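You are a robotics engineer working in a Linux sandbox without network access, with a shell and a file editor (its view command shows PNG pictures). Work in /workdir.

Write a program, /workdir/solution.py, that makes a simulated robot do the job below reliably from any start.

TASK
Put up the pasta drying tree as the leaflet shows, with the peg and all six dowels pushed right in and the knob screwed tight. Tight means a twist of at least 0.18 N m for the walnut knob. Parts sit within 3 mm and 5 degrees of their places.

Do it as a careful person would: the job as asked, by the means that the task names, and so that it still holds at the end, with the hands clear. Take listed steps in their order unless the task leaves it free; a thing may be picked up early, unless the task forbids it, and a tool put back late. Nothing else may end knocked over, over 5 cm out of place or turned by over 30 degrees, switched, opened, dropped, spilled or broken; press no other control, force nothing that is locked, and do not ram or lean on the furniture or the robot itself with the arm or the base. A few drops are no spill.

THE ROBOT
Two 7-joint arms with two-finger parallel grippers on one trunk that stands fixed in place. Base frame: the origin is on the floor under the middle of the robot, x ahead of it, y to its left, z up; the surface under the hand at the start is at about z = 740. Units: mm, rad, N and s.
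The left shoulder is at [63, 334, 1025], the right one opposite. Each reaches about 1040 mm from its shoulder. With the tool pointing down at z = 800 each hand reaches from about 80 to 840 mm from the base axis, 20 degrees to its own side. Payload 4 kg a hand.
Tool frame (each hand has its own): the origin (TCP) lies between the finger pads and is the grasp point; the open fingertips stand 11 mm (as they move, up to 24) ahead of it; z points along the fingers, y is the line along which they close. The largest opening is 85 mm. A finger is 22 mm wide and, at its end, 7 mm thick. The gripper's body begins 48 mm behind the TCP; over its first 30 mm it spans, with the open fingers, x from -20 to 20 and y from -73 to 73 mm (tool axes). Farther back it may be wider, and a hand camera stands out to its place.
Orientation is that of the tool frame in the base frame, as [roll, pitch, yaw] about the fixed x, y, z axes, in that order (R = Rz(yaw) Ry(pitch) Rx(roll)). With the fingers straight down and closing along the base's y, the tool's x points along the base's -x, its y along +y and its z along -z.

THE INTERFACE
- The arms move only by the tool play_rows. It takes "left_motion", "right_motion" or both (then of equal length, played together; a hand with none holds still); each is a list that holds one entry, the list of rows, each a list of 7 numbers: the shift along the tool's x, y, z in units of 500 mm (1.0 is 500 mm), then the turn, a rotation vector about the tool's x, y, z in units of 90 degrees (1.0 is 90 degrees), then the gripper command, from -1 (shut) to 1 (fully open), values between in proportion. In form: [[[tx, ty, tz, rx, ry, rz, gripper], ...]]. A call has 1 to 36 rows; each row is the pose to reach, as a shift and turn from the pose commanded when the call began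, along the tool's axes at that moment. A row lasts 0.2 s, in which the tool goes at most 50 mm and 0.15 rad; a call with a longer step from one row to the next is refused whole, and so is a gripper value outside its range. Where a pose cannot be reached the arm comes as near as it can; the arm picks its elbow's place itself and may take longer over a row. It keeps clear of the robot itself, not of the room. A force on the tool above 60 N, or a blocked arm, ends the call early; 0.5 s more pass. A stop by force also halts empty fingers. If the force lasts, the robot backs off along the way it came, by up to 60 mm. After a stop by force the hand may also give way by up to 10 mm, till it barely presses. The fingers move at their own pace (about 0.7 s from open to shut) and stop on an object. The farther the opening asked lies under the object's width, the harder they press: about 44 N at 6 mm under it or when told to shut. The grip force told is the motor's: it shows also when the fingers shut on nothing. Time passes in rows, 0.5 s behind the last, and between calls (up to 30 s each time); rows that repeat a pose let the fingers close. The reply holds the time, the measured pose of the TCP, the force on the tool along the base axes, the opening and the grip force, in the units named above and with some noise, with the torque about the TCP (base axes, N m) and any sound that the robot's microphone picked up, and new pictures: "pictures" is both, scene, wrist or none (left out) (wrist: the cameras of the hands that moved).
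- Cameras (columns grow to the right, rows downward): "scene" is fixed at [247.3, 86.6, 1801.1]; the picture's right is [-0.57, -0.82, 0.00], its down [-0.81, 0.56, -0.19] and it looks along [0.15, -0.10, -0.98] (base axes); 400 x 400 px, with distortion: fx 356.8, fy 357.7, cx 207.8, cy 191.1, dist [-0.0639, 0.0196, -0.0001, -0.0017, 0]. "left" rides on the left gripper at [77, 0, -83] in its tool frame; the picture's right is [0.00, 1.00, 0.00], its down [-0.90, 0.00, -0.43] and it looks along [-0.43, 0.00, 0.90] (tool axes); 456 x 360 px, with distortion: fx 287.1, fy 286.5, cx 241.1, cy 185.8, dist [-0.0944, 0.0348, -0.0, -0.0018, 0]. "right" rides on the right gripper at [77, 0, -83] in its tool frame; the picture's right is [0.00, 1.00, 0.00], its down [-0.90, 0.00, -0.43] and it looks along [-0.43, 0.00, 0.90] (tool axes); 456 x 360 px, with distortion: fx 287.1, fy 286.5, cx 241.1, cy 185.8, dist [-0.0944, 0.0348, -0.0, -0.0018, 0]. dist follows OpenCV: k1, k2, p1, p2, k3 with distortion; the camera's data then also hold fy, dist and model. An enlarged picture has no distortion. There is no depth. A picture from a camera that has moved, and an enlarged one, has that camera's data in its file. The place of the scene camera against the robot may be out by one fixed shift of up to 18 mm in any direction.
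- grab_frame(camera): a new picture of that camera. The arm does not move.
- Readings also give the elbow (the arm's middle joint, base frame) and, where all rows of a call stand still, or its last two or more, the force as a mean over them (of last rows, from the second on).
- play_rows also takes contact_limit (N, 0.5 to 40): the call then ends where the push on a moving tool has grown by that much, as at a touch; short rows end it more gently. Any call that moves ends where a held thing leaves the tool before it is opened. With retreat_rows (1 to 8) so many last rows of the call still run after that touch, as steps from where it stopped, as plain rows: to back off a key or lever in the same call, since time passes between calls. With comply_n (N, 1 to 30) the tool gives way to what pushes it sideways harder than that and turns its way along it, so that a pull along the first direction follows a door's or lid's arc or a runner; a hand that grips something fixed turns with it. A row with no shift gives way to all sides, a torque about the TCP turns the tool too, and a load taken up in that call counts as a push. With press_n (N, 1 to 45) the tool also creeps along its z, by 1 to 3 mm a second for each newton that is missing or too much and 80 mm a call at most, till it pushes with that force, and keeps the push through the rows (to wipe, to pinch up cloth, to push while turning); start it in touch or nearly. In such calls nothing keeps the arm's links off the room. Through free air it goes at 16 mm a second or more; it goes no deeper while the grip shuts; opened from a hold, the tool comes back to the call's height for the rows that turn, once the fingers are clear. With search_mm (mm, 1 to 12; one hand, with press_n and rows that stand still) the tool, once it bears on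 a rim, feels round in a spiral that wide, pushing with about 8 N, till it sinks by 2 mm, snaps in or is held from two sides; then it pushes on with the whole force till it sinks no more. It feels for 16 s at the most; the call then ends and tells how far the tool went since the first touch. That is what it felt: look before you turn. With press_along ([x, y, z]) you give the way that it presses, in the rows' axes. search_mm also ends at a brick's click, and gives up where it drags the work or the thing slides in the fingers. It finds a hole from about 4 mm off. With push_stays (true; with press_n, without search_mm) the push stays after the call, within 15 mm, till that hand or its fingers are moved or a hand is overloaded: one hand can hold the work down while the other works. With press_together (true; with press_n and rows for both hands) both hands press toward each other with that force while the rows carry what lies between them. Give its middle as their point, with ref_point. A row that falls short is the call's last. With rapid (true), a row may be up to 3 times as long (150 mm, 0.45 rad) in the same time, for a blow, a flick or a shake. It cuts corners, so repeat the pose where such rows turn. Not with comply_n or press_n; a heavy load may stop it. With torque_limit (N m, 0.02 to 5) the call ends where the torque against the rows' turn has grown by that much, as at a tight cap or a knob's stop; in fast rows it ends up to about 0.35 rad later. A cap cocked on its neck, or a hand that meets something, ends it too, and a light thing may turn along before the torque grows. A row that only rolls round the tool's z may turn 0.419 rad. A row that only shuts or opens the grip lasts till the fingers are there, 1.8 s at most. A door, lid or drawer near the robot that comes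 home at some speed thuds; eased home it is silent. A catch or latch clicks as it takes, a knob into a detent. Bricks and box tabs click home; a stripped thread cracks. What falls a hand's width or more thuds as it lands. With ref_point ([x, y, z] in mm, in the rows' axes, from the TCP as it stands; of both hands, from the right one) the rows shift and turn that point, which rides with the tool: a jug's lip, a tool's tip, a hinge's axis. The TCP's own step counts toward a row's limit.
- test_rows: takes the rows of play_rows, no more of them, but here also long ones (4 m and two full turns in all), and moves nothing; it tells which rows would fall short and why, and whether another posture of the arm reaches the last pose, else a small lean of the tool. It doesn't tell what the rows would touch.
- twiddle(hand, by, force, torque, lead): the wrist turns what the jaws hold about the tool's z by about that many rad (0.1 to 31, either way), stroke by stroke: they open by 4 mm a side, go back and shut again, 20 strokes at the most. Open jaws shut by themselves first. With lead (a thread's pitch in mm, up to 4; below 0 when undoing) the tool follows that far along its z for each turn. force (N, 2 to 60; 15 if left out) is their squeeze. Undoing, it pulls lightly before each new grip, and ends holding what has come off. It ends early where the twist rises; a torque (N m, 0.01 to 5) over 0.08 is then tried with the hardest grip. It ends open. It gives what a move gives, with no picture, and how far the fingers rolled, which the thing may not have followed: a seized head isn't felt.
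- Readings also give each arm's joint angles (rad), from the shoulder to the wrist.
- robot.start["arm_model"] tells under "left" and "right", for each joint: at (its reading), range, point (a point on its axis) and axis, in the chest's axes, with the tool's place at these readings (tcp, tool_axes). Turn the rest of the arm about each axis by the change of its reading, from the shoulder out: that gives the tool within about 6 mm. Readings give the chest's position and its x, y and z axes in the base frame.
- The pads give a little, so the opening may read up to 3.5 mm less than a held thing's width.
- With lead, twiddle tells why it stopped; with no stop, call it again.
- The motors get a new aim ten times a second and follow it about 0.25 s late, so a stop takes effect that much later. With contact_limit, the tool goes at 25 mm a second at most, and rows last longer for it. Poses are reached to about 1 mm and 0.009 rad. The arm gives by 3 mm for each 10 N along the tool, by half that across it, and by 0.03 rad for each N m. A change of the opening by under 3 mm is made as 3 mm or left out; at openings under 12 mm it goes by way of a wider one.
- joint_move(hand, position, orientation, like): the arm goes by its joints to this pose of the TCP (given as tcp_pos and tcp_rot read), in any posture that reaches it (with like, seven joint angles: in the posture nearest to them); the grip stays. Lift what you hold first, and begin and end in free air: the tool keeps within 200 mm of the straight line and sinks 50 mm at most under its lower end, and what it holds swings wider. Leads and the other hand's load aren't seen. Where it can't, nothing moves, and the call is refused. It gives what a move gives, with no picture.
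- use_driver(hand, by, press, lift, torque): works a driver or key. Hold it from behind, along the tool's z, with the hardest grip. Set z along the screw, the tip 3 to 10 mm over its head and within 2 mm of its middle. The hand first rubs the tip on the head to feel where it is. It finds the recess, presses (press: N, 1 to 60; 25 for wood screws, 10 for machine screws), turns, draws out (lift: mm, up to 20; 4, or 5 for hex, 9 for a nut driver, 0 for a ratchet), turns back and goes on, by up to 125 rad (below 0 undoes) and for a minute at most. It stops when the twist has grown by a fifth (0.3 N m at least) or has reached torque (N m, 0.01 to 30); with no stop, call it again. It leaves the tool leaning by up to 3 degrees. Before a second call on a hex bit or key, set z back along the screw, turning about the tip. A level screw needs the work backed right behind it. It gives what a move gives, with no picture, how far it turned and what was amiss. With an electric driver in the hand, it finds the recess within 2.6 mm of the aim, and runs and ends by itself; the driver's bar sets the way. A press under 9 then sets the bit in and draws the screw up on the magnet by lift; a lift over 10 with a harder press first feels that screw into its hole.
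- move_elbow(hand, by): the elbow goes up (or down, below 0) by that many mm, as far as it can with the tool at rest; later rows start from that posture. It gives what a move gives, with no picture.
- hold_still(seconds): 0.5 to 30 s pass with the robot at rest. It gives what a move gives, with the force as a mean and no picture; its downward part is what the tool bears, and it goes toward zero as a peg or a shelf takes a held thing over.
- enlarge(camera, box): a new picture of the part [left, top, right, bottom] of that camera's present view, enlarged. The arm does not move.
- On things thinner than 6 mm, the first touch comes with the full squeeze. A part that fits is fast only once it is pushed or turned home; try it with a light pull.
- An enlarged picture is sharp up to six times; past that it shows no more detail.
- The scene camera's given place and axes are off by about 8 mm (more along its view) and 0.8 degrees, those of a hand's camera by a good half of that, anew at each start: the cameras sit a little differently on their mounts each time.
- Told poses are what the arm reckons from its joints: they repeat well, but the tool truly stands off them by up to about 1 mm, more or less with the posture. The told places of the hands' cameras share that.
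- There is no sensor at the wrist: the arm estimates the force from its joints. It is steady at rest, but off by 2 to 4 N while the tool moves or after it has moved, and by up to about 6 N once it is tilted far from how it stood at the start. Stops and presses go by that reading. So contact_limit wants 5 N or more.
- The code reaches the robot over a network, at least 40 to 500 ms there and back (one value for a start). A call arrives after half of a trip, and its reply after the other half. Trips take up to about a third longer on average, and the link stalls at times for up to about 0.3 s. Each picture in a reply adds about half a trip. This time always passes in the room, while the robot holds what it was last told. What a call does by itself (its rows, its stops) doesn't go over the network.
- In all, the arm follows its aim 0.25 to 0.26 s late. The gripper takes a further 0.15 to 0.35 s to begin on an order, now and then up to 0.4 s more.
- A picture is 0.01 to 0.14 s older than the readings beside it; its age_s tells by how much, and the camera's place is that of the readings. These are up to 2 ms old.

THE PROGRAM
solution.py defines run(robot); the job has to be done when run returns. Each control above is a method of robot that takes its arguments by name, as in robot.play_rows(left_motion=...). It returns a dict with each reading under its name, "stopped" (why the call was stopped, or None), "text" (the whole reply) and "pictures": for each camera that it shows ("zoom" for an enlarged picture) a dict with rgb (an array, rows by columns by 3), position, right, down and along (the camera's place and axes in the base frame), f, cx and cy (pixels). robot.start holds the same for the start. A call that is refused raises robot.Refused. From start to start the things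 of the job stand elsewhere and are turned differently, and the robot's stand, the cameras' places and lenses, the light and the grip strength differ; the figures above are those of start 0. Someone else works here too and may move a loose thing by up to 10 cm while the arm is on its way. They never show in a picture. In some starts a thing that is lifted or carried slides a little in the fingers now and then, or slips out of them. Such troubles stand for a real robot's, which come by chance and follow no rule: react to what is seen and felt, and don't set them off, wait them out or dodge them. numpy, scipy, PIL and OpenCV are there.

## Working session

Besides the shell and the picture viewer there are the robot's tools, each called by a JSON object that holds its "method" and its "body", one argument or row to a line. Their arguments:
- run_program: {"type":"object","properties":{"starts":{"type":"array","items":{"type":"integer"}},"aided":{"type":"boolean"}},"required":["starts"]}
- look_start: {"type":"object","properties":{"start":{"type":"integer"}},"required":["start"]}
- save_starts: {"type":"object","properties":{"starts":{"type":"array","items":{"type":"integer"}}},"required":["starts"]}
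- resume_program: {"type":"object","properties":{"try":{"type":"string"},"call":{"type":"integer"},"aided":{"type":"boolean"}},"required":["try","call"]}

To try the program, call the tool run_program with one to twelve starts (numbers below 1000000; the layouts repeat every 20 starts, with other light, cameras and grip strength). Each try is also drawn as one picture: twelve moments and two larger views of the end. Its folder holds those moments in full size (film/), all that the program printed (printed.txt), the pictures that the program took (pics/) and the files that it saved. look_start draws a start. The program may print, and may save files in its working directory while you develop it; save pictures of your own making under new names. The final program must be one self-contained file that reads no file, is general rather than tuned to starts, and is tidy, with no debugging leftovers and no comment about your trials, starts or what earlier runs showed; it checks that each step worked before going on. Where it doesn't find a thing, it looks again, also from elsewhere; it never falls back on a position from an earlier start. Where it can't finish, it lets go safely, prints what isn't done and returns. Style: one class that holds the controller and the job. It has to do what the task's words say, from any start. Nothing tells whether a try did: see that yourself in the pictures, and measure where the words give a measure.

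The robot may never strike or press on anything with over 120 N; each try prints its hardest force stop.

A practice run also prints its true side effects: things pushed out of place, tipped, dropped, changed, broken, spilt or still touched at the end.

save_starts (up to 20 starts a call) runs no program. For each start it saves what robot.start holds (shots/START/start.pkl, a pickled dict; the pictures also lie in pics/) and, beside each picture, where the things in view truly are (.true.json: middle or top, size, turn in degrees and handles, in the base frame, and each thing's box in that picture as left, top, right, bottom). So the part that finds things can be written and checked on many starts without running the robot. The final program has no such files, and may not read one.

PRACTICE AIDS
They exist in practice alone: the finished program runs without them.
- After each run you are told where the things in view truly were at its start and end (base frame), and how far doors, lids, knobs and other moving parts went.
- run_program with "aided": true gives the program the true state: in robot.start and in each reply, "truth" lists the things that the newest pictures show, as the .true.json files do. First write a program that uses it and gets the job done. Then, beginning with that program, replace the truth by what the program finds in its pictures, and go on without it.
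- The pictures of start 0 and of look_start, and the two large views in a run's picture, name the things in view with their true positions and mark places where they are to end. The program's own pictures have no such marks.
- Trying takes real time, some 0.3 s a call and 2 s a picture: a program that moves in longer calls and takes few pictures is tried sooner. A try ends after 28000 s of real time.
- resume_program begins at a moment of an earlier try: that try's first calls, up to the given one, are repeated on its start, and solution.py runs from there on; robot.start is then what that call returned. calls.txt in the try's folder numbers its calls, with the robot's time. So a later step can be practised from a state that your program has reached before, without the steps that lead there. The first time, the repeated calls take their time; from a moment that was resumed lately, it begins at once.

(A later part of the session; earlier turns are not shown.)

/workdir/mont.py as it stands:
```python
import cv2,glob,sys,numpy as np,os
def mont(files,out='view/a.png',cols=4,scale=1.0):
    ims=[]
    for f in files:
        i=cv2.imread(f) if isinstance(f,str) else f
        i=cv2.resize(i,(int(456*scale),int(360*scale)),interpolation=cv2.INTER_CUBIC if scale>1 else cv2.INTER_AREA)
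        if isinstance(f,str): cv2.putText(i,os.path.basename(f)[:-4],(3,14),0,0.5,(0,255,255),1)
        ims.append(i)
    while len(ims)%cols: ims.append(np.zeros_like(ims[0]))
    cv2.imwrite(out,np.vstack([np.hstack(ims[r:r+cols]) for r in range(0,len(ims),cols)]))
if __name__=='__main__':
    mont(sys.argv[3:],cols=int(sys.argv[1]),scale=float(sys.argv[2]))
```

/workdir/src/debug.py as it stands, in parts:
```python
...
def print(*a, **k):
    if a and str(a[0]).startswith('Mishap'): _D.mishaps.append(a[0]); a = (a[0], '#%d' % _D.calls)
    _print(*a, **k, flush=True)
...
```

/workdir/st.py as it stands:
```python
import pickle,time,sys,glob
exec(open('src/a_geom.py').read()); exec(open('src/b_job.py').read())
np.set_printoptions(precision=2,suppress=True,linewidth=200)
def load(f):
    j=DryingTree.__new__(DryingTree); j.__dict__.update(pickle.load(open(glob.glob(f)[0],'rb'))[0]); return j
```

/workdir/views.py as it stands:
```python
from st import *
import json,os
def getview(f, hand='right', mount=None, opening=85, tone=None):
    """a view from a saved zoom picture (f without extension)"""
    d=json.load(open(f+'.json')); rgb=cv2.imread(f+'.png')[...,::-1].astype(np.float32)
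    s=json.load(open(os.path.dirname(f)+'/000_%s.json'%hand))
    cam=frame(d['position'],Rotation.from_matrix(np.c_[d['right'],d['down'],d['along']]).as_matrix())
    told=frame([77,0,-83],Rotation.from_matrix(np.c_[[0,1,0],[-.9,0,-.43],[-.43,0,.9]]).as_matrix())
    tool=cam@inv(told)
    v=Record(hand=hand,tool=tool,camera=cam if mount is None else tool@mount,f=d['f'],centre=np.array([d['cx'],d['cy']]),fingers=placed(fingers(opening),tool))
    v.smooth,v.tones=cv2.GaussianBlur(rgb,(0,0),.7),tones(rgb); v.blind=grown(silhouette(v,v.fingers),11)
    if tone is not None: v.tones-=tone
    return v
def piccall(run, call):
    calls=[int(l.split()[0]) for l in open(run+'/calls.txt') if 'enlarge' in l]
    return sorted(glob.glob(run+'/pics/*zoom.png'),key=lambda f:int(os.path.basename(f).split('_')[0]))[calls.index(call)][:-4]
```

{"method": "run_program", "body": {
  "starts": [0,3,5,9,11,14,16,19],
  "aided": true
}}

```text
start 0: the program ran to its end; ended at 2152 s after 857 calls; force stops 0; side effects: none; picture: runs/032_start0/film.png
truly, at the start (base frame, mm): marble foot middle [521.0, -22.0, 773.0], turned -9.0 degrees; beech post middle [633.0, -284.0, 751.0], turned 9.0 degrees; walnut peg middle [473.0, -151.0, 748.0], turned -90.0 degrees; walnut head middle [390.0, -310.0, 753.0], turned 130.0 degrees; beech dowel middle [351.0, 300.0, 761.0], turned 5.0 degrees; beech dowel middle [354.0, 266.0, 761.0], turned 5.0 degrees; beech dowel middle [357.0, 233.0, 761.0], turned 5.0 degrees; beech dowel middle [360.0, 199.0, 761.0], turned 5.0 degrees; beech dowel middle [363.0, 165.0, 761.0], turned 5.0 degrees; beech dowel middle [365.0, 131.0, 761.0], turned 5.0 degrees; walnut knob middle [381.0, -102.0, 754.0], turned -141.0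 degrees; dowel rest middle [358.0, 215.0, 750.0], turned -85.0 degrees; leaflet middle [856.0, -99.0, 873.0], turned -109.0 degrees
truly, at the end (base frame, mm): marble foot middle [522.0, -11.0, 773.0], turned 76.0 degrees; beech post middle [522.0, -11.0, 880.0], turned -104.0 degrees; walnut peg middle [529.0, -12.0, 787.0], turned -14.0 degrees; walnut head middle [522.0, -11.0, 969.0], turned 136.0 degrees; beech dowel middle [497.0, 71.0, 969.0], turned 106.0 degrees; beech dowel middle [580.0, 51.0, 969.0], turned 46.0 degrees; beech dowel middle [604.0, -31.0, 970.0], turned -14.0 degrees; beech dowel middle [546.0, -92.0, 969.0], turned -74.0 degrees; beech dowel middle [462.0, -72.0, 969.0], turned -134.0 degrees; beech dowel middle [439.0, 9.0, 969.0], turned -13.0 degrees; walnut knob middle [522.0, -11.0, 996.0], turned -158.0 degrees; dowel rest middle [358.0, 216.0, 750.0], turned -85.0 degrees
calls 855 t 2152.2 tree ['foot', 'post', 'peg', 'head', 'knob', 'dowel 3', 'dowel 6', 'dowel 2', 'dowel 1', 'dowel 5', 'dowel 4']
Mishap: the post has left the fingers. #82
Mishap: the peg has left the fingers. #158
Mishap: the head has left the fingers. #256
Mishap: the knob has left the fingers. #334
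Mishap: the dowel 4 has left the fingers. #466
Mishap: the dowel 6 has left the fingers. #522 #855

start 3: the program ran to its end; ended at 1348 s after 509 calls; force stops 0; side effects: none; picture: runs/032_start3/film.png
truly, at the start (base frame, mm): marble foot middle [429.0, 50.0, 773.0], turned 89.0 degrees; beech post middle [698.0, -193.0, 751.0], turned -1.0 degrees; walnut peg middle [420.0, -281.0, 748.0], turned 51.0 degrees; walnut head middle [577.0, -56.0, 753.0], turned 122.0 degrees; beech dowel middle [502.0, 346.0, 761.0], turned 7.0 degrees; beech dowel middle [506.0, 313.0, 761.0], turned 7.0 degrees; beech dowel middle [510.0, 279.0, 761.0], turned 7.0 degrees; beech dowel middle [514.0, 245.0, 761.0], turned 7.0 degrees; beech dowel middle [518.0, 211.0, 761.0], turned 7.0 degrees; beech dowel middle [522.0, 178.0, 761.0], turned 7.0 degrees; walnut knob middle [496.0, -163.0, 754.0], turned -93.0 degrees; dowel rest middle [512.0, 262.0, 750.0], turned -83.0 degrees
truly, at the end (base frame, mm): marble foot middle [427.0, -25.0, 773.0], turned 25.0 degrees; beech post middle [426.0, -25.0, 880.0], turned 25.0 degrees; walnut peg middle [420.0, -261.0, 748.0], turned 140.0 degrees; walnut head middle [577.0, -56.0, 753.0], turned 122.0 degrees; beech dowel middle [502.0, 346.0, 761.0], turned 7.0 degrees; beech dowel middle [506.0, 313.0, 761.0], turned 7.0 degrees; beech dowel middle [510.0, 279.0, 761.0], turned 7.0 degrees; beech dowel middle [514.0, 245.0, 761.0], turned 7.0 degrees; beech dowel middle [518.0, 211.0, 761.0], turned 7.0 degrees; beech dowel middle [522.0, 178.0, 761.0], turned 7.0 degrees; walnut knob middle [496.0, -163.0, 754.0], turned -93.0 degrees
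calls 507 t 1347.7 tree ['foot', 'post']
Mishap: the foot is not where it was seen. #30
Mishap: the post has left the fingers. #109
Mishap: the post does not go in. #177
Mishap: the peg has left the fingers. #264
Mishap: the left hand finds no free way. #319
Mishap: the left hand finds no free way. #379
Mishap: the left hand finds no free way. #440
Mishap: the left hand finds no free way. #500 #507

start 5: the program ran to its end; ended at 2603 s after 920 calls; force stops 0; side effects: none; picture: runs/032_start5/film.png
truly, at the start (base frame, mm): marble foot middle [517.0, -3.0, 773.0], turned 126.0 degrees; beech post middle [507.0, -325.0, 751.0], turned 3.0 degrees; walnut peg middle [406.0, -285.0, 748.0], turned 40.0 degrees; walnut head middle [343.0, 76.0, 753.0], turned -75.0 degrees; beech dowel middle [405.0, 332.0, 761.0], turned -13.0 degrees; beech dowel middle [398.0, 299.0, 761.0], turned -13.0 degrees; beech dowel middle [390.0, 266.0, 761.0], turned -13.0 degrees; beech dowel middle [382.0, 232.0, 761.0], turned -13.0 degrees; beech dowel middle [374.0, 199.0, 761.0], turned -13.0 degrees; beech dowel middle [366.0, 166.0, 761.0], turned -13.0 degrees; walnut knob middle [666.0, -338.0, 754.0], turned -67.0 degrees; dowel rest middle [386.0, 248.0, 750.0], turned -103.0 degrees; leaflet middle [847.0, -114.0, 873.0], turned -81.0 degrees
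truly, at the end (base frame, mm): marble foot middle [518.0, -2.0, 773.0], turned -165.0 degrees; beech post middle [518.0, -2.0, 880.0], turned -166.0 degrees; walnut peg middle [520.0, -9.0, 787.0], turned 105.0 degrees; walnut head middle [518.0, -2.0, 969.0], turned 135.0 degrees; beech dowel middle [405.0, 330.0, 761.0], turned -13.0 degrees; beech dowel middle [397.0, 297.0, 761.0], turned -13.0 degrees; beech dowel middle [390.0, 264.0, 761.0], turned -13.0 degrees; beech dowel middle [382.0, 231.0, 761.0], turned -13.0 degrees; beech dowel middle [374.0, 198.0, 761.0], turned -13.0 degrees; beech dowel middle [380.0, 161.0, 761.0], turned -13.0 degrees; walnut knob middle [518.0, -2.0, 996.0], turned 174.0 degrees; dowel rest middle [386.0, 247.0, 750.0], turned -103.0 degrees
calls 916 t 2603.1 tree ['foot', 'post', 'peg', 'head', 'knob']
Mishap: the post has left the fingers. #81
Mishap: the peg has left the fingers. #159
Mishap: the head has left the fingers. #252
Mishap: the knob has left the fingers. #330
Mishap: the dowel 2 has left the fingers. #487
Mishap: the dowel 5 has left the fingers. #567
Mishap: the dowel 5 could not be taken. #686
Mishap: the dowel 6 could not be taken. #792 #916

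start 9: the program ran to its end; ended at 2980 s after 1145 calls; force stops 0; side effects: none; picture: runs/032_start9/film.png
truly, at the start (base frame, mm): marble foot middle [483.0, 67.0, 773.0], turned -111.0 degrees; beech post middle [612.0, -272.0, 751.0], turned 1.0 degrees; walnut peg middle [338.0, -9.0, 748.0], turned -42.0 degrees; walnut head middle [539.0, -298.0, 753.0], turned 153.0 degrees; beech dowel middle [478.0, 418.0, 761.0], turned 6.0 degrees; beech dowel middle [482.0, 384.0, 761.0], turned 6.0 degrees; beech dowel middle [485.0, 350.0, 761.0], turned 6.0 degrees; beech dowel middle [489.0, 317.0, 761.0], turned 6.0 degrees; beech dowel middle [493.0, 283.0, 761.0], turned 6.0 degrees; beech dowel middle [497.0, 249.0, 761.0], turned 6.0 degrees; walnut knob middle [539.0, -429.0, 754.0], turned -29.0 degrees; dowel rest middle [487.0, 333.0, 750.0], turned -84.0 degrees; leaflet middle [783.0, 120.0, 873.0], turned -98.0 degrees
truly, at the end (base frame, mm): marble foot middle [488.0, 42.0, 773.0], turned -104.0 degrees; beech post middle [488.0, 43.0, 880.0], turned 75.0 degrees; walnut peg middle [495.0, 41.0, 787.0], turned 76.0 degrees; walnut head middle [488.0, 42.0, 969.0], turned 75.0 degrees; beech dowel middle [549.0, 102.0, 970.0], turned 44.0 degrees; beech dowel middle [570.0, 20.0, 968.0], turned -15.0 degrees; beech dowel middle [510.0, -40.0, 969.0], turned -76.0 degrees; beech dowel middle [429.0, -19.0, 970.0], turned -134.0 degrees; beech dowel middle [406.0, 64.0, 969.0], turned 165.0 degrees; beech dowel middle [470.0, 131.0, 745.0], turned -2.0 degrees; walnut knob middle [488.0, 42.0, 996.0], turned -3.0 degrees; dowel rest middle [487.0, 334.0, 750.0], turned -84.0 degrees
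calls 1143 t 2980.3 tree ['foot', 'post', 'peg', 'head', 'knob', 'dowel 1', 'dowel 4', 'dowel 2', 'dowel 5', 'dowel 3']
Mishap: the post has left the fingers. #80
Mishap: the peg has left the fingers. #159
Mishap: the right hand finds no free way. #239
Mishap: the head has left the fingers. #340
Mishap: the knob has left the fingers. #418
Mishap: the dowel 2 has left the fingers. #546
Mishap: the dowel 5 has left the fingers. #613
Mishap: the dowel 6 has left the fingers. #950 #1143

start 11: the program ran to its end; ended at 1397 s after 569 calls; force stops 0; side effects: none; picture: runs/032_start11/film.png
truly, at the start (base frame, mm): marble foot middle [500.0, -39.0, 773.0], turned 36.0 degrees; beech post middle [517.0, -282.0, 751.0], turned -13.0 degrees; walnut peg middle [315.0, -171.0, 748.0], turned 131.0 degrees; walnut head middle [421.0, -462.0, 753.0], turned -82.0 degrees; beech dowel middle [464.0, 297.0, 761.0], turned 32.0 degrees; beech dowel middle [482.0, 268.0, 761.0], turned 32.0 degrees; beech dowel middle [500.0, 239.0, 761.0], turned 32.0 degrees; beech dowel middle [518.0, 210.0, 761.0], turned 32.0 degrees; beech dowel middle [536.0, 181.0, 761.0], turned 32.0 degrees; beech dowel middle [554.0, 152.0, 761.0], turned 32.0 degrees; walnut knob middle [365.0, -317.0, 754.0], turned -31.0 degrees; dowel rest middle [509.0, 224.0, 750.0], turned -58.0 degrees
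truly, at the end (base frame, mm): marble foot middle [549.0, -35.0, 773.0], turned 55.0 degrees; walnut peg middle [554.0, -39.0, 787.0], turned 145.0 degrees; beech dowel middle [464.0, 297.0, 761.0], turned 32.0 degrees; beech dowel middle [482.0, 268.0, 761.0], turned 32.0 degrees; beech dowel middle [500.0, 239.0, 761.0], turned 32.0 degrees; beech dowel middle [518.0, 210.0, 761.0], turned 32.0 degrees; beech dowel middle [536.0, 181.0, 761.0], turned 32.0 degrees; beech dowel middle [554.0, 152.0, 761.0], turned 32.0 degrees; walnut knob middle [240.0, -278.0, 757.0], turned -139.0 degrees
calls 567 t 1396.9 tree ['foot', 'post', 'peg', 'head']
Mishap: the post has left the fingers. #66
Mishap: the peg has left the fingers. #149
Mishap: the head has left the fingers. #273
Mishap: the knob has left the fingers. #355
Mishap: there is no way to grip the knob. #384
Mishap: there is no way to grip the knob. #445
Mishap: there is no way to grip the knob. #506
Mishap: there is no way to grip the knob. #567 #567

start 14: the program ran to its end; ended at 2494 s after 1064 calls; force stops 0; side effects: none; picture: runs/032_start14/film.png
truly, at the start (base frame, mm): marble foot middle [498.0, 34.0, 773.0], turned -151.0 degrees; beech post middle [481.0, -239.0, 751.0], turned 21.0 degrees; walnut peg middle [285.0, -158.0, 748.0], turned 109.0 degrees; walnut head middle [645.0, -137.0, 753.0], turned 82.0 degrees; beech dowel middle [366.0, 405.0, 761.0], turned 4.0 degrees; beech dowel middle [368.0, 371.0, 761.0], turned 4.0 degrees; beech dowel middle [370.0, 337.0, 761.0], turned 4.0 degrees; beech dowel middle [373.0, 303.0, 761.0], turned 4.0 degrees; beech dowel middle [375.0, 269.0, 761.0], turned 4.0 degrees; beech dowel middle [378.0,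 235.0, 761.0], turned 4.0 degrees; walnut knob middle [264.0, -289.0, 754.0], turned 168.0 degrees; dowel rest middle [372.0, 319.0, 750.0], turned -86.0 degrees; leaflet middle [843.0, 11.0, 873.0], turned -105.0 degrees
truly, at the end (base frame, mm): marble foot middle [500.0, 42.0, 773.0], turned -104.0 degrees; beech post middle [500.0, 42.0, 880.0], turned -104.0 degrees; walnut peg middle [507.0, 40.0, 787.0], turned -104.0 degrees; walnut head middle [500.0, 42.0, 969.0], turned 16.0 degrees; beech dowel middle [477.0, 124.0, 970.0], turned 106.0 degrees; beech dowel middle [559.0, 104.0, 970.0], turned 47.0 degrees; beech dowel middle [583.0, 23.0, 968.0], turned -13.0 degrees; beech dowel middle [524.0, -40.0, 968.0], turned -74.0 degrees; beech dowel middle [441.0, -19.0, 969.0], turned -134.0 degrees; beech dowel middle [418.0, 62.0, 969.0], turned 166.0 degrees; walnut knob middle [500.0, 42.0, 996.0], turned 80.0 degrees; dowel rest middle [372.0, 319.0, 750.0], turned -86.0 degrees
calls 1061 t 2493.5 tree ['foot', 'post', 'peg', 'head', 'knob', 'dowel 3', 'dowel 2', 'dowel 1', 'dowel 4', 'dowel 6', 'dowel 5']
Mishap: the post has left the fingers. #66
Mishap: the peg has left the fingers. #142
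Mishap: the head has left the fingers. #261
Mishap: the knob has left the fingers. #340
Mishap: there is no way to grip the knob. #379
Mishap: there is no way to grip the knob. #418
Mishap: the dowel 3 has left the fingers. #582
Mishap: the dowel 1 has left the fingers. #661 #1061

start 16: the program ran to its end; ended at 815 s after 249 calls; force stops 0; side effects: none; picture: runs/032_start16/film.png
truly, at the start (base frame, mm): marble foot middle [336.0, 45.0, 773.0], turned -164.0 degrees; beech post middle [567.0, -304.0, 751.0], turned 19.0 degrees; walnut peg middle [309.0, -287.0, 748.0], turned 85.0 degrees; walnut head middle [500.0, -58.0, 753.0], turned -89.0 degrees; beech dowel middle [503.0, 397.0, 761.0], turned -20.0 degrees; beech dowel middle [491.0, 365.0, 761.0], turned -20.0 degrees; beech dowel middle [479.0, 333.0, 761.0], turned -20.0 degrees; beech dowel middle [468.0, 302.0, 761.0], turned -20.0 degrees; beech dowel middle [456.0, 270.0, 761.0], turned -20.0 degrees; beech dowel middle [444.0, 238.0, 761.0], turned -20.0 degrees; walnut knob middle [382.0, -394.0, 754.0], turned -80.0 degrees; dowel rest middle [473.0, 317.0, 750.0], turned -110.0 degrees; leaflet middle [757.0, 14.0, 873.0], turned -90.0 degrees
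truly, at the end (base frame, mm): marble foot middle [336.0, 45.0, 773.0], turned -164.0 degrees; beech post middle [554.0, -285.0, 751.0], turned 28.0 degrees; walnut peg middle [309.0, -287.0, 748.0], turned 85.0 degrees; walnut head middle [500.0, -58.0, 753.0], turned -89.0 degrees; beech dowel middle [503.0, 397.0, 761.0], turned -20.0 degrees; beech dowel middle [491.0, 365.0, 761.0], turned -20.0 degrees; beech dowel middle [479.0, 333.0, 761.0], turned -20.0 degrees; beech dowel middle [468.0, 302.0, 761.0], turned -20.0 degrees; beech dowel middle [456.0, 270.0, 761.0], turned -20.0 degrees; beech dowel middle [444.0, 238.0, 761.0], turned -20.0 degrees; walnut knob middle [382.0, -394.0, 754.0], turned -80.0 degrees; dowel rest middle [473.0, 317.0, 750.0], turned -110.0 degrees
calls 249 t 815.2 tree ['foot']
Mishap: the post has left the fingers. #63
Mishap: there is no way to grip the post. #103
Mishap: there is no way to grip the post. #143
Mishap: there is no way to grip the post. #183
Mishap: the post does not go in. #240
Not done: post, peg, head, knob, dowel 1, dowel 2, dowel 3, dowel 4, dowel 5, dowel 6. #249

start 19: the program ran to its end; ended at 1446 s after 571 calls; force stops 0; side effects: none; picture: runs/032_start19/film.png
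truly, at the start (base frame, mm): marble foot middle [499.0, -37.0, 773.0], turned -100.0 degrees; beech post middle [515.0, -388.0, 751.0], turned -19.0 degrees; walnut peg middle [430.0, -237.0, 748.0], turned -98.0 degrees; walnut head middle [337.0, -162.0, 753.0], turned -154.0 degrees; beech dowel middle [470.0, 347.0, 761.0], turned 4.0 degrees; beech dowel middle [472.0, 313.0, 761.0], turned 4.0 degrees; beech dowel middle [475.0, 279.0, 761.0], turned 4.0 degrees; beech dowel middle [477.0, 245.0, 761.0], turned 4.0 degrees; beech dowel middle [479.0, 211.0, 761.0], turned 4.0 degrees; beech dowel middle [482.0, 177.0, 761.0], turned 4.0 degrees; walnut knob middle [636.0, -332.0, 754.0], turned 57.0 degrees; dowel rest middle [476.0, 262.0, 750.0], turned -86.0 degrees; leaflet middle [745.0, 64.0, 873.0], turned -86.0 degrees
truly, at the end (base frame, mm): marble foot middle [499.0, -36.0, 773.0], turned -155.0 degrees; beech post middle [499.0, -36.0, 880.0], turned -155.0 degrees; walnut peg middle [502.0, -42.0, 787.0], turned -65.0 degrees; walnut head middle [499.0, -36.0, 969.0], turned -155.0 degrees; beech dowel middle [470.0, 347.0, 761.0], turned 4.0 degrees; beech dowel middle [472.0, 313.0, 761.0], turned 4.0 degrees; beech dowel middle [475.0, 279.0, 761.0], turned 4.0 degrees; beech dowel middle [477.0, 245.0, 761.0], turned 4.0 degrees; beech dowel middle [479.0, 211.0, 761.0], turned 4.0 degrees; beech dowel middle [482.0, 177.0, 761.0], turned 4.0 degrees; walnut knob middle [540.0, -238.0, 754.0], turned 64.0 degrees
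calls 571 t 1446.1 tree ['foot', 'post', 'peg', 'head']
Mishap: the post has left the fingers. #84
Mishap: the peg has left the fingers. #160
Mishap: the head has left the fingers. #257
Mishap: the head does not go in. #324
Mishap: the knob has left the fingers. #412
Mishap: there is no way to grip the knob. #451
Mishap: the right hand finds no free way. #528
Mishap: the knob has left the fingers. #532 #571
```

```bash
cd /workdir && cat > rg.sh <<'EOF'
#!/bin/bash
# rg.sh run from to [all]: log between calls
awk -v a=$2 -v b=$3 '{ if (match($0, /#[0-9]+/)) n=substr($0,RSTART+1,RLENGTH-1)+0; if (n>=a && n<=b) print }' runs/$1/log.txt | if [ -z "$4" ]; then grep -v "^ *#[0-9]* [lr] play\|> travel\|> let_go"; else cat; fi | sed 's/^ *//; s/stopped in row [0-9]* ([a-z]* hand): //' | uniq | cut -c1-${W:-150}
EOF
chmod +x rg.sh; ./rg.sh 032_start3 20 32; echo; ./rg.sh 032_start3 128 178; echo; ./rg.sh 032_start3 300 319
```

```text
> search(left, ..) #20
> study(left, ..) #20
> search(right, ..) #20
> study(right, ..) #20
> fit_foot() #20
> calibrate(right) #20
foot #23 True 0.84 [419.23  52.04 749.33] 119.7
foot #26 True 0.81 [428.29  59.28 748.97] 119.8
foot #30 False 0.19 [417.71  65.44 755.36] 133.0
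!! the foot is not where it was seen
Mishap: the foot is not where it was seen. #30
> take_stock() #30
> free_hands() #30
> survey() #32
> search(left, ..) #32

seen #128 {'dowel 1': [518.0, 207.0, 761.0], 'dowel 2': [509.0, 275.0, 761.0], 'dowel 3': [513.0, 241.0, 761.0], 'dowel 4': [523.0, 174.0, 761.0], 'do
seen #131 {}
> study(left, ..) #131
> search(right, ..) #132
seen #136 {'head': [580.0, -54.0, 753.0], 'knob': [498.0, -161.0, 754.0], 'peg': [421.0, -278.0, 748.0]}
seen #139 {'post': [693.0, -167.0, 751.0]}
> study(right, ..) #139
settled #150 post score 0.79 at [ 690.1 -168.9  751.4] axis [ 0.04 -1.   -0.  ]
> search(left, ..) #151
> study(left, ..) #151
> search(right, ..) #151
> study(right, ..) #151
> fit_post() #151
> bring(right, post, 10) #151
> pick(right, post, .., ..) #151
fit #155 post True score 0.88 at [ 689.7 -169.2  751.7] moved [-0.5 -0.3  0.3] rot [  2.6 -59.9  -0. ]
fit #159 post True score 0.89 at [ 689.6 -169.5  751.7] moved [-0.2 -0.3 -0. ] rot [-0.   0.1  0.1]
> push_in(.., (6, 12, 18), 38.5) #162
> line_up(..) #162
fit #165 post True score 0.81 at [425.7 -25.2 929.7] moved [-0.9 -0.2 -0.1] rot [-0.2  0.   0.1]
fit #165 foot True score 0.88 at [426.  -25.3 766.4] moved [-0.7 -0.5  0.4] rot [-0.   0.  -0.4]
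fit #170 post True score 0.78 at [426.6 -25.4 913.6] moved [ 0.2 -0.5 -0. ] rot [-0.1 -0.   0. ]
fit #170 foot True score 0.88 at [426.3 -25.4 766.4] moved [ 0.3 -0.1  0. ] rot [-0. -0. -0.]
depth post 6.8
fit #173 post True score 0.81 at [426.4 -25.8 905. ] moved [ 0.1 -0.1  0. ] rot [-0.2 -0.1  0. ]
fit #173 foot True score 0.87 at [426.3 -25.2 766.3] moved [-0.   0.2 -0.1] rot [0.1 0.  0.1]
depth post 15.3
fit #176 post True score 0.82 at [426.5 -25.5 889.5] moved [-0.   0.2  0. ] rot [0.2 0.  0. ]
fit #176 foot True score 0.86 at [426.2 -25.1 766.2] moved [-0.1  0.1 -0. ] rot [-0.1 -0.1  0. ]
depth post 30.7
!! the post does not go in
Mishap: the post does not go in. #177
> take_stock() #177
> free_hands() #177
> put_down(right, [684.5 -55.7 751.9], 75) #178

settled #305 peg score 0.72 at [ 418.8 -259.4  748.2] axis [-0.76  0.65  0.01]
> search(left, ..) #306
> study(left, ..) #306
> search(right, ..) #306
> study(right, ..) #306
> fit_peg() #306
> bring(right, peg, 8) #306
> pick(right, peg, .., ..) #306
fit #310 peg True score 0.71 at [ 418.9 -259.6  748.3] moved [ 0.1 -0.1 -0. ] rot [-0.1 -0.1 -0.2]
fit #314 peg True score 0.73 at [ 419.  -259.6  748.3] moved [ 0.1 -0.1 -0.2] rot [-0.3 -0.2  0.1]
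> hold_post(175.37059003128118) #318
!! the left hand finds no free way
Mishap: the left hand finds no free way. #319
> take_stock() #319
> free_hands() #319
> put_down(right, [ 425.9 -265.5  748.3], 75) #319
```

```bash
cd /workdir && ./rg.sh 032_start16 84 103; echo; ./rg.sh 032_start16 204 240
```

```text
seen #84 {'head': [503.0, -56.0, 753.0], 'knob': [385.0, -393.0, 754.0], 'peg': [311.0, -286.0, 748.0], 'post': [552.0, -280.0, 751.0]}
seen #87 {}
> study(right, ..) #87
settled #98 post score 0.78 at [ 535.6 -252.7  751. ] axis [-0.47  0.88 -0.01]
> search(left, ..) #99
> study(left, ..) #99
> search(right, ..) #99
> study(right, ..) #99
> fit_post() #99
> bring(right, post, 10) #99
> pick(right, post, .., ..) #99
fit #103 post True score 0.76 at [ 535.4 -252.3  751.5] moved [-0.1  0.4  0.6] rot [-28.1  53.   -0.3]
!! there is no way to grip the post
Mishap: there is no way to grip the post. #103
> take_stock() #103
> free_hands() #103

seen #204 {'head': [503.0, -55.0, 753.0], 'knob': [384.0, -393.0, 754.0], 'peg': [310.0, -286.0, 748.0], 'post': [552.0, -281.0, 761.0]}
seen #207 {}
> study(right, ..) #207
settled #218 post score 0.77 at [ 535.6 -252.5  751.6] axis [-0.47  0.88 -0.  ]
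> search(left, ..) #219
> study(left, ..) #219
> search(right, ..) #219
> study(right, ..) #219
> fit_post() #219
> bring(right, post, 10) #219
> pick(right, post, .., ..) #219
fit #223 post True score 0.77 at [ 535.4 -252.3  752. ] moved [-0.1  0.2  0.4] rot [-56.1 106.1  -0.4]
fit #227 post True score 0.78 at [ 535.1 -252.2  752. ] moved [-0.2  0.2  0. ] rot [ 0.  -0.   0.1]
> push_in(.., (6, 12, 18), 38.5) #232
> line_up(..) #232
fit #235 post True score 0.78 at [337.7  45.  929.8] moved [ 2.  -0.2 -0.3] rot [-0.2 -0.7  0. ]
fit #235 foot True score 0.91 at [336.7  44.4 765.9] moved [-0.  -1.  -0.1] rot [-0.1 -0.1 -0. ]
fit #240 post True score 0.75 at [336.2  44.4 918.2] moved [ 0.2 -0.2  0.2] rot [-0.1 -0.3  0. ]
fit #240 foot True score 0.92 at [336.5  44.6 766.1] moved [-0.2  0.2  0.2] rot [ 0. -0. -0.]
depth post 1.9
!! the post does not go in
Mishap: the post does not go in. #240
> free_hands() #240
```

```bash
cd /workdir && ls runs/032_start16/o09*.jpg; python3 mont.py 3 0.5 runs/032_start16/o09[2-8].jpg runs/032_start16/o103.jpg runs/032_start16/o227.jpg runs/032_start16/o235.jpg; ./rg.sh 032_start3 163 177 all
```

```text
runs/032_start16/o092.jpg
runs/032_start16/o095.jpg
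runs/032_start16/o098.jpg
#163 r play [432.9, -39.9, 927.0] F[-3.8, -2.8, 2.1] T[0.08, -0.6, -0.59] op 25.2/35 
fit #165 post True score 0.81 at [425.7 -25.2 929.7] moved [-0.9 -0.2 -0.1] rot [-0.2  0.   0.1]
fit #165 foot True score 0.88 at [426.  -25.3 766.4] moved [-0.7 -0.5  0.4] rot [-0.   0.  -0.4]
#166 r play [432.8, -39.8, 927.6] F[-3.2, -1.3, -0.2] T[0.19, -0.39, -0.52] op 25.2/34 
#167 r play [433.4, -39.7, 914.4] F[-2.8, -1.3, 0.7] T[0.1, -0.28, -0.4] op 25.2/35 {'contact_limit': 10.0} TOUCH
#168 r play [433.4, -39.7, 910.5] F[-3.5, -2.2, 2.3] T[-0.09, -0.56, -0.43] op 25.2/35 {'press_n': 6.0}
fit #170 post True score 0.78 at [426.6 -25.4 913.6] moved [ 0.2 -0.5 -0. ] rot [-0.1 -0.   0. ]
fit #170 foot True score 0.88 at [426.3 -25.4 766.4] moved [ 0.3 -0.1  0. ] rot [-0. -0. -0.]
depth post 6.8
#171 r play [433.2, -40.4, 902.0] F[-4.9, -1.5, 1.0] T[0.13, -0.73, -0.36] op 25.2/34 {'press_n': 12.0}
fit #173 post True score 0.81 at [426.4 -25.8 905. ] moved [ 0.1 -0.1  0. ] rot [-0.2 -0.1  0. ]
fit #173 foot True score 0.87 at [426.3 -25.2 766.3] moved [-0.   0.2 -0.1] rot [0.1 0.  0.1]
depth post 15.3
#174 r play [433.1, -39.8, 886.2] F[-3.2, -2.4, 1.5] T[0.18, -0.62, -0.36] op 25.2/35 {'press_n': 18.0}
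fit #176 post True score 0.82 at [426.5 -25.5 889.5] moved [-0.   0.2  0. ] rot [0.2 0.  0. ]
fit #176 foot True score 0.86 at [426.2 -25.1 766.2] moved [-0.1  0.1 -0. ] rot [-0.1 -0.1  0. ]
depth post 30.7
#177 r play [433.5, -40.0, 882.7] F[-4.8, -1.6, 2.5] T[-0.09, -0.86, -0.45] op 25.2/35 {'press_n': 6.0}
!! the post does not go in
Mishap: the post does not go in. #177
> take_stock() #177
> free_hands() #177
```

View /workdir/view/a.png

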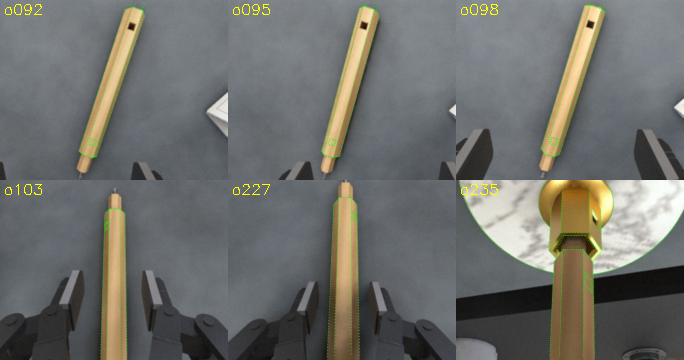

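```bash
cd /workdir && ./rg.sh 032_start5 590 690 | cut -c1-170 | head -70; python3 mont.py 3 0.5 runs/032_start3/o023.jpg runs/032_start3/o026.jpg runs/032_start3/o030.jpg
```

```text
seen #591 {}
> study(left, ..) #591
settled #602 dowel 2 score 0.96 at [390.  265.3 760.8] axis [ 0.97 -0.23 -0.  ]
settled #602 dowel 2 score 0.92 at [382.2 232.2 760.7] axis [ 0.97 -0.23 -0.  ]
settled #602 dowel 2 score 0.96 at [397.8 298.5 760.7] axis [ 0.97 -0.23 -0.  ]
settled #613 dowel 3 score 0.97 at [389.8 265.3 761. ] axis [ 0.97 -0.23 -0.  ]
settled #613 dowel 3 score 0.96 at [374.3 199.  760.7] axis [ 0.97 -0.23 -0.  ]
settled #613 dowel 3 score 0.96 at [382.1 232.1 761. ] axis [ 0.97 -0.23 -0.  ]
settled #613 dowel 3 score 0.96 at [379.7 161.7 760.7] axis [ 0.97 -0.23 -0.  ]
settled #624 dowel 4 score 0.94 at [406.1 331.6 760.3] axis [ 0.97 -0.23  0.  ]
settled #624 dowel 4 score 0.92 at [390.6 265.2 760.2] axis [ 0.97 -0.23  0.  ]
settled #624 dowel 4 score 0.93 at [398.2 298.5 760.4] axis [ 0.97 -0.23  0.  ]
> search(right, ..) #625
> study(right, ..) #625
> search(left, ..) #625
> study(left, ..) #625
> search(right, ..) #625
> study(right, ..) #625
> fit_dowel() #625
> turn_tree([-14.5  25.1  13. ]) #625
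> brace([-14.5  25.1  13. ]) #625
fit #628 head True score 0.84 at [516.9  -2.3 969.2] moved [ 0.1 -0.4  0.2] rot [ 0.2  0.  -0. ]
> start_dowel(dowel 5) #631
> bring(left, dowel 5, 8) #631
> pick(left, dowel 5, .., ..) #631
fit #637 dowel 5 True score 0.97 at [379.8 161.7 760.7] moved [ 0.1 -0.1 -0.1] rot [-0. -0.  0.]
fit #641 dowel 5 True score 0.90 at [380.  161.9 760.6] moved [ 0.2  0.4 -0.1] rot [-0.  -0.  -0.1]
fit #647 dowel 5 True score 0.96 at [379.8 161.2 760.5] moved [-0.3 -1.  -0.1] rot [-0.  -0.   0.2]
fit #651 dowel 5 True score 0.92 at [379.9 161.2 760.4] moved [ 0.1  0.1 -0.1] rot [-0.  -0.  -0.1]
fit #657 dowel 5 True score 0.97 at [379.5 161.4 760.4] moved [-0.3  0.1 -0. ] rot [0. 0. 0.]
fit #661 dowel 5 True score 0.93 at [379.8 161.4 760.3] moved [ 0.2 -0.  -0.1] rot [-0. -0.  0.]
fit #668 dowel 5 True score 0.97 at [379.9 161.2 760.4] moved [0.2 0.3 0.1] rot [-0.  -0.  -0.4]
fit #672 dowel 5 True score 0.91 at [379.7 161.  760.4] moved [-0.2 -0.3  0.1] rot [0. 0. 0.]
fit #679 dowel 5 True score 0.96 at [380.1 161.  760.4] moved [ 0.5  0.  -0. ] rot [-0. -0.  0.]
fit #683 dowel 5 True score 0.93 at [379.9 160.7 760.5] moved [-0.3 -0.3  0.1] rot [0. 0. 0.]
!! the dowel 5 could not be taken
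Mishap: the dowel 5 could not be taken. #686
> take_stock() #686
> free_hands() #686
```

View /workdir/view/a.png

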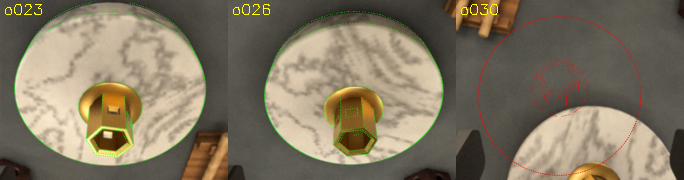

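```bash
cd /workdir && ./rg.sh 032_start5 636 646 all; ./rg.sh 032_start5 735 752 all | grep -v settled;  python3 mont.py 3 0.5 runs/032_start5/o637.jpg runs/032_start5/o641.jpg runs/032_start5/o651.jpg
```

```text
fit #637 dowel 5 True score 0.97 at [379.8 161.7 760.7] moved [ 0.1 -0.1 -0.1] rot [-0. -0.  0.]
#638 l play [409.5, 154.1, 819.5] F[-1.0, -0.8, -1.4] T[-0.04, 0.09, 0.0] op 30.4/0 
#639 l play [409.5, 154.7, 773.4] F[-0.9, 0.0, -1.3] T[-0.07, 0.04, 0.06] op 30.4/0 {'contact_limit': 8.0}
fit #641 dowel 5 True score 0.90 at [380.  161.9 760.6] moved [ 0.2  0.4 -0.1] rot [-0.  -0.  -0.1]
#642 l play [409.6, 154.7, 773.7] F[-1.1, 0.8, -1.0] T[-0.15, 0.07, 0.11] op 18.8/30 
#643 l play [409.6, 154.7, 773.7] F[-0.8, 0.8, -1.1] T[-0.16, 0.06, 0.12] op 29.6/0 
#644 l play [409.5, 154.7, 834.6] F[-1.6, 0.2, -2.1] T[-0.08, 0.11, 0.11] op 29.9/0 
#645 l play [409.3, 154.8, 834.2] F[-1.8, 0.4, -2.2] T[-0.1, 0.09, 0.12] op 29.6/0 
> travel(left, [409.8 154.8 834.1]) #645
fit #736 head True score 0.82 at [516.8  -2.  969.2] moved [0.  0.2 0.2] rot [ 0.2 -0.1 -0.2]
#737 r play [532.4, -58.7, 1034.3] F[0.8, -0.8, -0.1] T[0.11, -0.08, 0.29] op 15.1/0 
#738 r play [531.6, -58.3, 1006.6] F[0.9, 1.1, 1.3] T[-0.36, 0.08, 0.3] op 15.1/0 
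#739 r play [531.3, -55.4, 979.1] F[0.4, 1.5, 2.4] T[-0.43, 0.06, 0.31] op 15.1/0 {'contact_limit': 6.0}
> start_dowel(dowel 6) #739
> bring(left, dowel 6, 8) #739
> pick(left, dowel 6, .., ..) #739
#740 l play [290.1, 420.2, 1129.8] F[2.3, -1.9, 0.0] T[0.23, 0.35, 0.07] op 29.6/0 
> travel(left, [409.8 154.  834.8]) #740
fit #745 dowel 6 True score 0.95 at [379.8 161.3 761.1] moved [-0.2  0.1 -0.3] rot [-0. -0.  0.]
#746 l play [409.7, 154.2, 819.3] F[0.2, -0.5, -1.4] T[0.02, 0.27, 0.0] op 29.6/0 
#747 l play [409.3, 154.2, 774.4] F[-0.8, 0.0, -0.9] T[-0.12, 0.04, -0.03] op 29.6/0 {'contact_limit': 8.0}
fit #749 dowel 6 True score 0.93 at [380.3 161.3 760.9] moved [ 0.5  0.1 -0.3] rot [-0.  -0.  -0.1]
#750 l play [409.4, 154.1, 774.6] F[-0.8, 0.1, -0.9] T[-0.13, 0.03, -0.04] op 18.8/30 
#751 l play [409.4, 154.1, 774.6] F[-0.7, 0.3, -0.8] T[-0.16, 0.03, -0.03] op 29.6/0 
#752 l play [409.6, 154.4, 835.0] F[-0.1, -1.0, -1.4] T[0.06, 0.14, -0.02] op 29.6/0 
```

View /workdir/view/a.png

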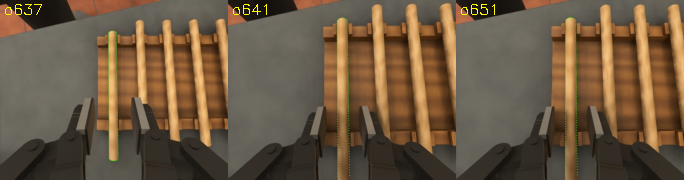

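```bash
cd /workdir && f() { ./rg.sh $1 $2 $3 | grep -v "dowel\|> search\|> study\|seen #[0-9]* {}\|take_stock\|free_hands\|survey\|^!!"; echo; }; f 032_start11 356 445;  f 032_start14 341 480; f 032_start19 412 571
```

```text
> find_tree() #357
seen #382 {'knob': [868.0, 240.0, 758.0]}
> fit_knob() #384
> relay(right, knob) #384
Mishap: there is no way to grip the knob. #384
> find_tree() #384
seen #432 {'knob': [869.0, 136.0, 758.0]}
> fit_knob() #445
> relay(right, knob) #445
Mishap: there is no way to grip the knob. #445
> find_tree() #445

> find_tree() #342
seen #364 {'knob': [307.0, -339.0, 755.0]}
settled #378 knob score 0.61 at [ 304.9 -341.1  754.9] axis [ 0.05 -0.01 -1.  ]
> fit_knob() #379
> relay(right, knob) #379
Mishap: there is no way to grip the knob. #379
> find_tree() #379
seen #403 {'knob': [308.0, -338.0, 754.0]}
settled #417 knob score 0.61 at [ 304.8 -341.   754.9] axis [ 0.05 -0.02 -1.  ]
> fit_knob() #418
> relay(right, knob) #418
Mishap: there is no way to grip the knob. #418
> find_tree() #418
seen #440 {'knob': [308.0, -339.0, 754.0]}
settled #454 knob score 0.59 at [ 304.9 -341.2  754.7] axis [ 0.04 -0.04 -1.  ]
> fit_knob() #455
> relay(right, knob) #455
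> carry(right, knob, .., ..) #455
> pick(right, knob, .., ..) #455
fit #459 knob True score 0.69 at [ 305.  -341.2  755.2] moved [ 0.2 -0.   0.5] rot [0.  0.  0.4]
fit #463 knob True score 0.60 at [ 305.1 -341.3  755.4] moved [ 0.1 -0.1  0.2] rot [ 0.  0. -0.]
> put_down(right, [ 414.  -340.   754.8]) #465

Mishap: the knob has left the fingers. #412
> find_tree() #414
seen #436 {'knob': [506.0, -180.0, 754.0]}
settled #450 knob score 0.56 at [ 503.4 -181.8  754.8] axis [ 0.05 -0.03 -1.  ]
> fit_knob() #451
> relay(right, knob) #451
Mishap: there is no way to grip the knob. #451
> find_tree() #451
seen #473 {'knob': [506.0, -180.0, 755.0]}
settled #487 knob score 0.54 at [ 503.2 -181.7  754.7] axis [ 0.02  0.02 -1.  ]
> fit_knob() #488
> relay(right, knob) #488
> carry(right, knob, .., ..) #488
> pick(right, knob, .., ..) #488
fit #492 knob True score 0.63 at [ 503.6 -181.8  755.2] moved [ 0.4 -0.1  0.4] rot [ 0.  -0.1  1.4]
fit #496 knob True score 0.52 at [ 503.5 -181.9  755.4] moved [-0.1 -0.1  0.2] rot [-0.1 -0.   0.1]
> put_down(right, [ 507.9 -213.   754.8]) #498
settled #517 knob score 0.55 at [ 518.5 -224.   754.7] axis [ 0.86 -0.52  0.02]
> relay(right, knob) #518
> carry(right, knob, .., ..) #518
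> pick(right, knob, .., ..) #518
fit #522 knob True score 0.79 at [ 518.3 -223.7  754.9] moved [-0.1  0.3  0.2] rot [ 0.   0.  -0.1]
fit #526 knob True score 0.78 at [ 518.5 -224.3  755.3] moved [ 0.1 -0.6  0.4] rot [0.  0.1 0.2]
> put_down(right, [ 520. -220.  740.]) #528
Mishap: the right hand finds no free way. #528
> put_down(right, [ 506.5 -217.   755. ], 75) #528
Mishap: the knob has left the fingers. #532
> find_tree() #534
seen #556 {'knob': [543.0, -236.0, 755.0]}
settled #570 knob score 0.54 at [ 540.4 -237.8  754.6] axis [-0.04 -0.01 -1.  ]
> fit_knob() #571
> relay(right, knob) #571
Mishap: there is no way to grip the knob. #571
```

```bash
cd /workdir && ./rg.sh 032_start19 524 533 all; ./rg.sh 032_start11 357 440 all | grep "seen\|search" | cut -c1-60 | tr '\n' ';'; cat > v1.py <<'EOF'
from views import *
print(' '.join(piccall('runs/'+sys.argv[1],int(c))+'.png' for c in sys.argv[2:]))
EOF
```

```text
#524 r play [527.6, -229.3, 771.3] F[-0.5, 1.4, 2.5] T[-0.39, -0.17, 0.13] op 50.0/0 {'contact_limit': 8.0}
fit #526 knob True score 0.78 at [ 518.5 -224.3  755.3] moved [ 0.1 -0.6  0.4] rot [0.  0.1 0.2]
#527 r play [527.6, -229.3, 771.4] F[-0.5, 1.4, 2.7] T[-0.39, -0.18, 0.14] op 29.9/29 
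#528 r play [527.5, -229.2, 801.3] F[-0.6, -0.7, 2.6] T[-0.13, -0.32, -0.08] op 29.9/28 
> put_down(right, [ 520. -220.  740.]) #528
> travel(right, [ 535.9 -220.4  789.7]) #528
!! the right hand finds no free way
Mishap: the right hand finds no free way. #528
> take_stock() #528
> free_hands() #528
> travel(left, [ 290.  420. 1130.]) #528
> put_down(right, [ 506.5 -217.   755. ], 75) #528
> travel(right, [ 527.6 -229.3  846.4]) #528
#530 r play [527.5, -229.4, 833.2] F[-1.9, 0.2, 1.8] T[-0.16, -0.37, 0.09] op 29.9/29 
#532 r play [527.6, -229.3, 811.0] F[-2.0, 0.1, 3.6] T[-0.25, -0.52, 0.02] op 0.0/23 {'contact_limit': 10.0}
!! the knob has left the fingers
Mishap: the knob has left the fingers. #532
> take_stock() #532
> free_hands() #532
> travel(left, [ 290.  420. 1130.]) #532
#533 r play [527.6, -229.9, 1050.4] F[0.4, -0.1, 2.8] T[-0.15, 0.01, -0.01] op 0.0/22 
> travel(right, [ 290. -440. 1130.]) #533
> search(left, ..) #367;seen #371 {'dowel 1': [539.0, 178.0, 761.0], 'dowel 2': [520;seen #374 {};> search(right, ..) #375;seen #379 {};seen #382 {'knob': [868.0, 240.0, 758.0]};> search(left, ..) #384;> search(right, ..) #384;> search(left, ..) #394;seen #398 {'dowel 1': [519.0, 206.0, 761.0], 'dowel 2': [501;seen #401 {};> search(right, ..) #402;seen #406 {};seen #409 {};seen #412 {};seen #415 {};seen #418 {};seen #421 {};seen #424 {};> search(left, ..) #425;seen #429 {};seen #432 {'knob': [869.0, 136.0, 758.0]};
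```

```bash
cd /workdir && python3 mont.py 3 0.75 $(python3 v1.py 032_start11 379 382 406 409 418 432)
```

```text
(no output)
```

View /workdir/view/a.png

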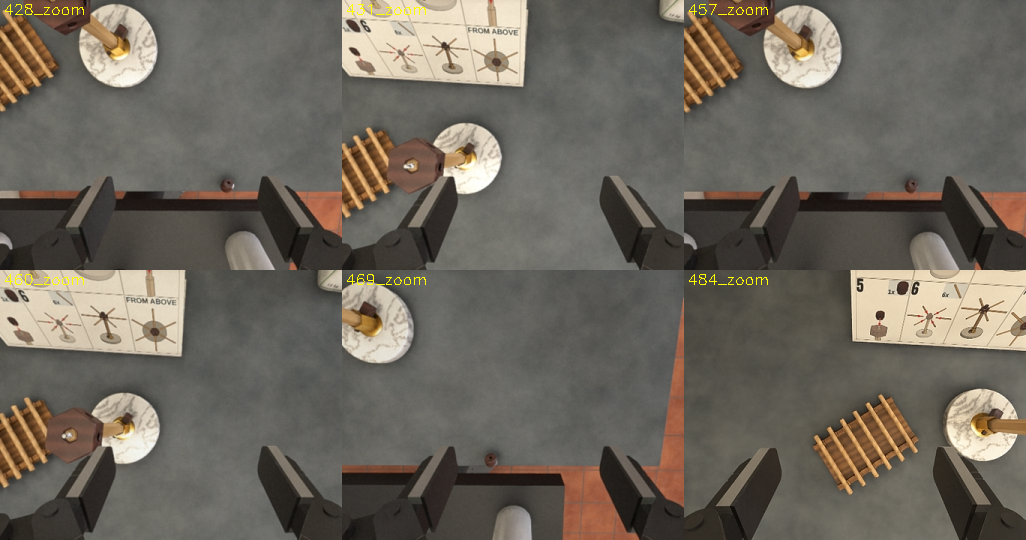

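```bash
cd /workdir && ./rg.sh 032_start9 190 240 | grep -v "> search\|> study\|seen #[0-9]* {}"; ./rg.sh 032_start9 237 240 all | head -5; echo; ./rg.sh 032_start19 290 324 | grep -v "> search\|> study\|seen #[0-9]* {}";  ./rg.sh 032_start19 312 324 all | grep play
```

```text
settled #198 peg score 0.59 at [348.2 -13.7 746.7] axis [0.67 0.74 0.02]
> fit_peg() #199
> relay(right, peg) #199
> carry(right, peg, .., ..) #199
> pick(right, peg, .., ..) #199
fit #204 peg True score 0.70 at [348.  -14.2 746.6] moved [-0.3 -0.4 -0.1] rot [ 0.  -0.   0.1]
fit #208 peg True score 0.87 at [348.6 -13.9 748.4] moved [0.6 0.3 1.6] rot [-0.4  0.4 -0. ]
> put_down(right, [ 404.5 -107.8  748. ]) #211
settled #227 peg score 0.72 at [400.7 -99.4 748.3] axis [-0.5   0.87  0.01]
> bring(right, peg, 8) #228
> pick(right, peg, .., ..) #228
fit #232 peg True score 0.75 at [401.1 -99.6 748.5] moved [ 0.4 -0.2  0.1] rot [-0.2 -0.1 -0.1]
fit #236 peg True score 0.78 at [401.2 -99.7 748.5] moved [ 0.1 -0.1 -0.3] rot [-0.4 -0.2  0.1]
!! the right hand finds no free way
Mishap: the right hand finds no free way. #239
> take_stock() #239
> free_hands() #239
> put_down(right, [ 405.7 -107.5  748.6], 75) #239
#237 r play [416.9, -128.4, 769.7] F[0.1, 1.0, -1.0] T[-0.04, -0.03, 0.29] op 36.5/0 
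#238 r play [416.9, -128.4, 769.7] F[0.0, 0.8, -1.0] T[-0.03, -0.05, 0.29] op 16.0/33 
#239 r play [417.0, -128.3, 799.4] F[0.2, 0.5, -1.2] T[-0.12, -0.08, 0.17] op 16.0/33 
> travel(right, [586.8  25.9 808.1]) #239
!! the right hand finds no free way

settled #295 head score 0.80 at [ 342.4 -148.9  753.5] axis [-0. -0.  1.]
> fit_head() #296
> bring(right, head, 20, 38) #296
> pick(right, head, .., ..) #296
fit #300 head True score 0.79 at [ 342.8 -149.2  753.4] moved [ 0.4 -0.3 -0.1] rot [-0.   0.  -0.1]
fit #304 head True score 0.85 at [ 342.9 -149.1  753.2] moved [ 0.1  0.2 -0.3] rot [ 0.  -0.1  0.1]
> push_in(.., (6, 12, 18), 24) #309
> line_up(..) #309
fit #312 head True score 0.80 at [ 466.5  -14.5 1014.3] moved [-0.4  0.1  0. ] rot [ 0.1 -0.1 -0. ]
fit #312 post True score 0.82 at [499.3 -36.5 880.2] moved [0.7 0.3 0.2] rot [-0.  -0.1 -0.1]
fit #317 head True score 0.83 at [500.7 -36.1 969.3] moved [-0.2  0.2 -5.9] rot [ 0.4  0.6 -0. ]
fit #317 post True score 0.78 at [500.3 -36.4 880.3] moved [1.  0.1 0.1] rot [-0.1  0.2 -0. ]
depth head 25.4
fit #320 head True score 0.84 at [500.8 -36.1 969.4] moved [-0.  0.  0.] rot [ 0.  0. -0.]
fit #320 post True score 0.81 at [500.4 -36.5 880.3] moved [ 0.1 -0.   0. ] rot [0.  0.1 0. ]
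depth head 25.4
fit #323 head True score 0.83 at [501.2 -35.5 969.4] moved [ 0.  0. -0.] rot [-0.  0.  0.]
fit #323 post True score 0.80 at [500.5 -36.1 880.2] moved [ 0.1  0.4 -0.1] rot [-0.2  0.2 -0.2]
depth head 25.4
!! the head does not go in
Mishap: the head does not go in. #324
> take_stock() #324
> free_hands() #324
#313 r play [499.1, -36.8, 1027.8] F[-1.4, 1.2, 1.5] T[-0.23, -0.14, 0.0] op 58.0/29 
#314 r play [500.6, -36.2, 988.1] F[-2.7, -1.4, 1.9] T[0.16, -0.29, 0.19] op 58.0/28 {'contact_limit': 10.0} TOUCH
#315 r play [500.7, -36.0, 988.0] F[-2.9, -1.2, 6.2] T[0.02, -0.23, 0.2] op 58.0/28 {'press_n': 6.0}
#318 r play [501.0, -36.1, 988.0] F[-2.7, -1.6, 12.6] T[0.02, -0.12, 0.19] op 58.0/28 {'press_n': 12.0}
#321 r play [501.2, -35.6, 988.0] F[-3.6, -2.4, 17.5] T[-0.03, -0.03, 0.17] op 58.0/29 {'press_n': 18.0}
#324 r play [501.1, -36.1, 988.1] F[-1.4, 0.0, 5.2] T[-0.12, -0.1, 0.19] op 58.0/28 {'press_n': 6.0}
```

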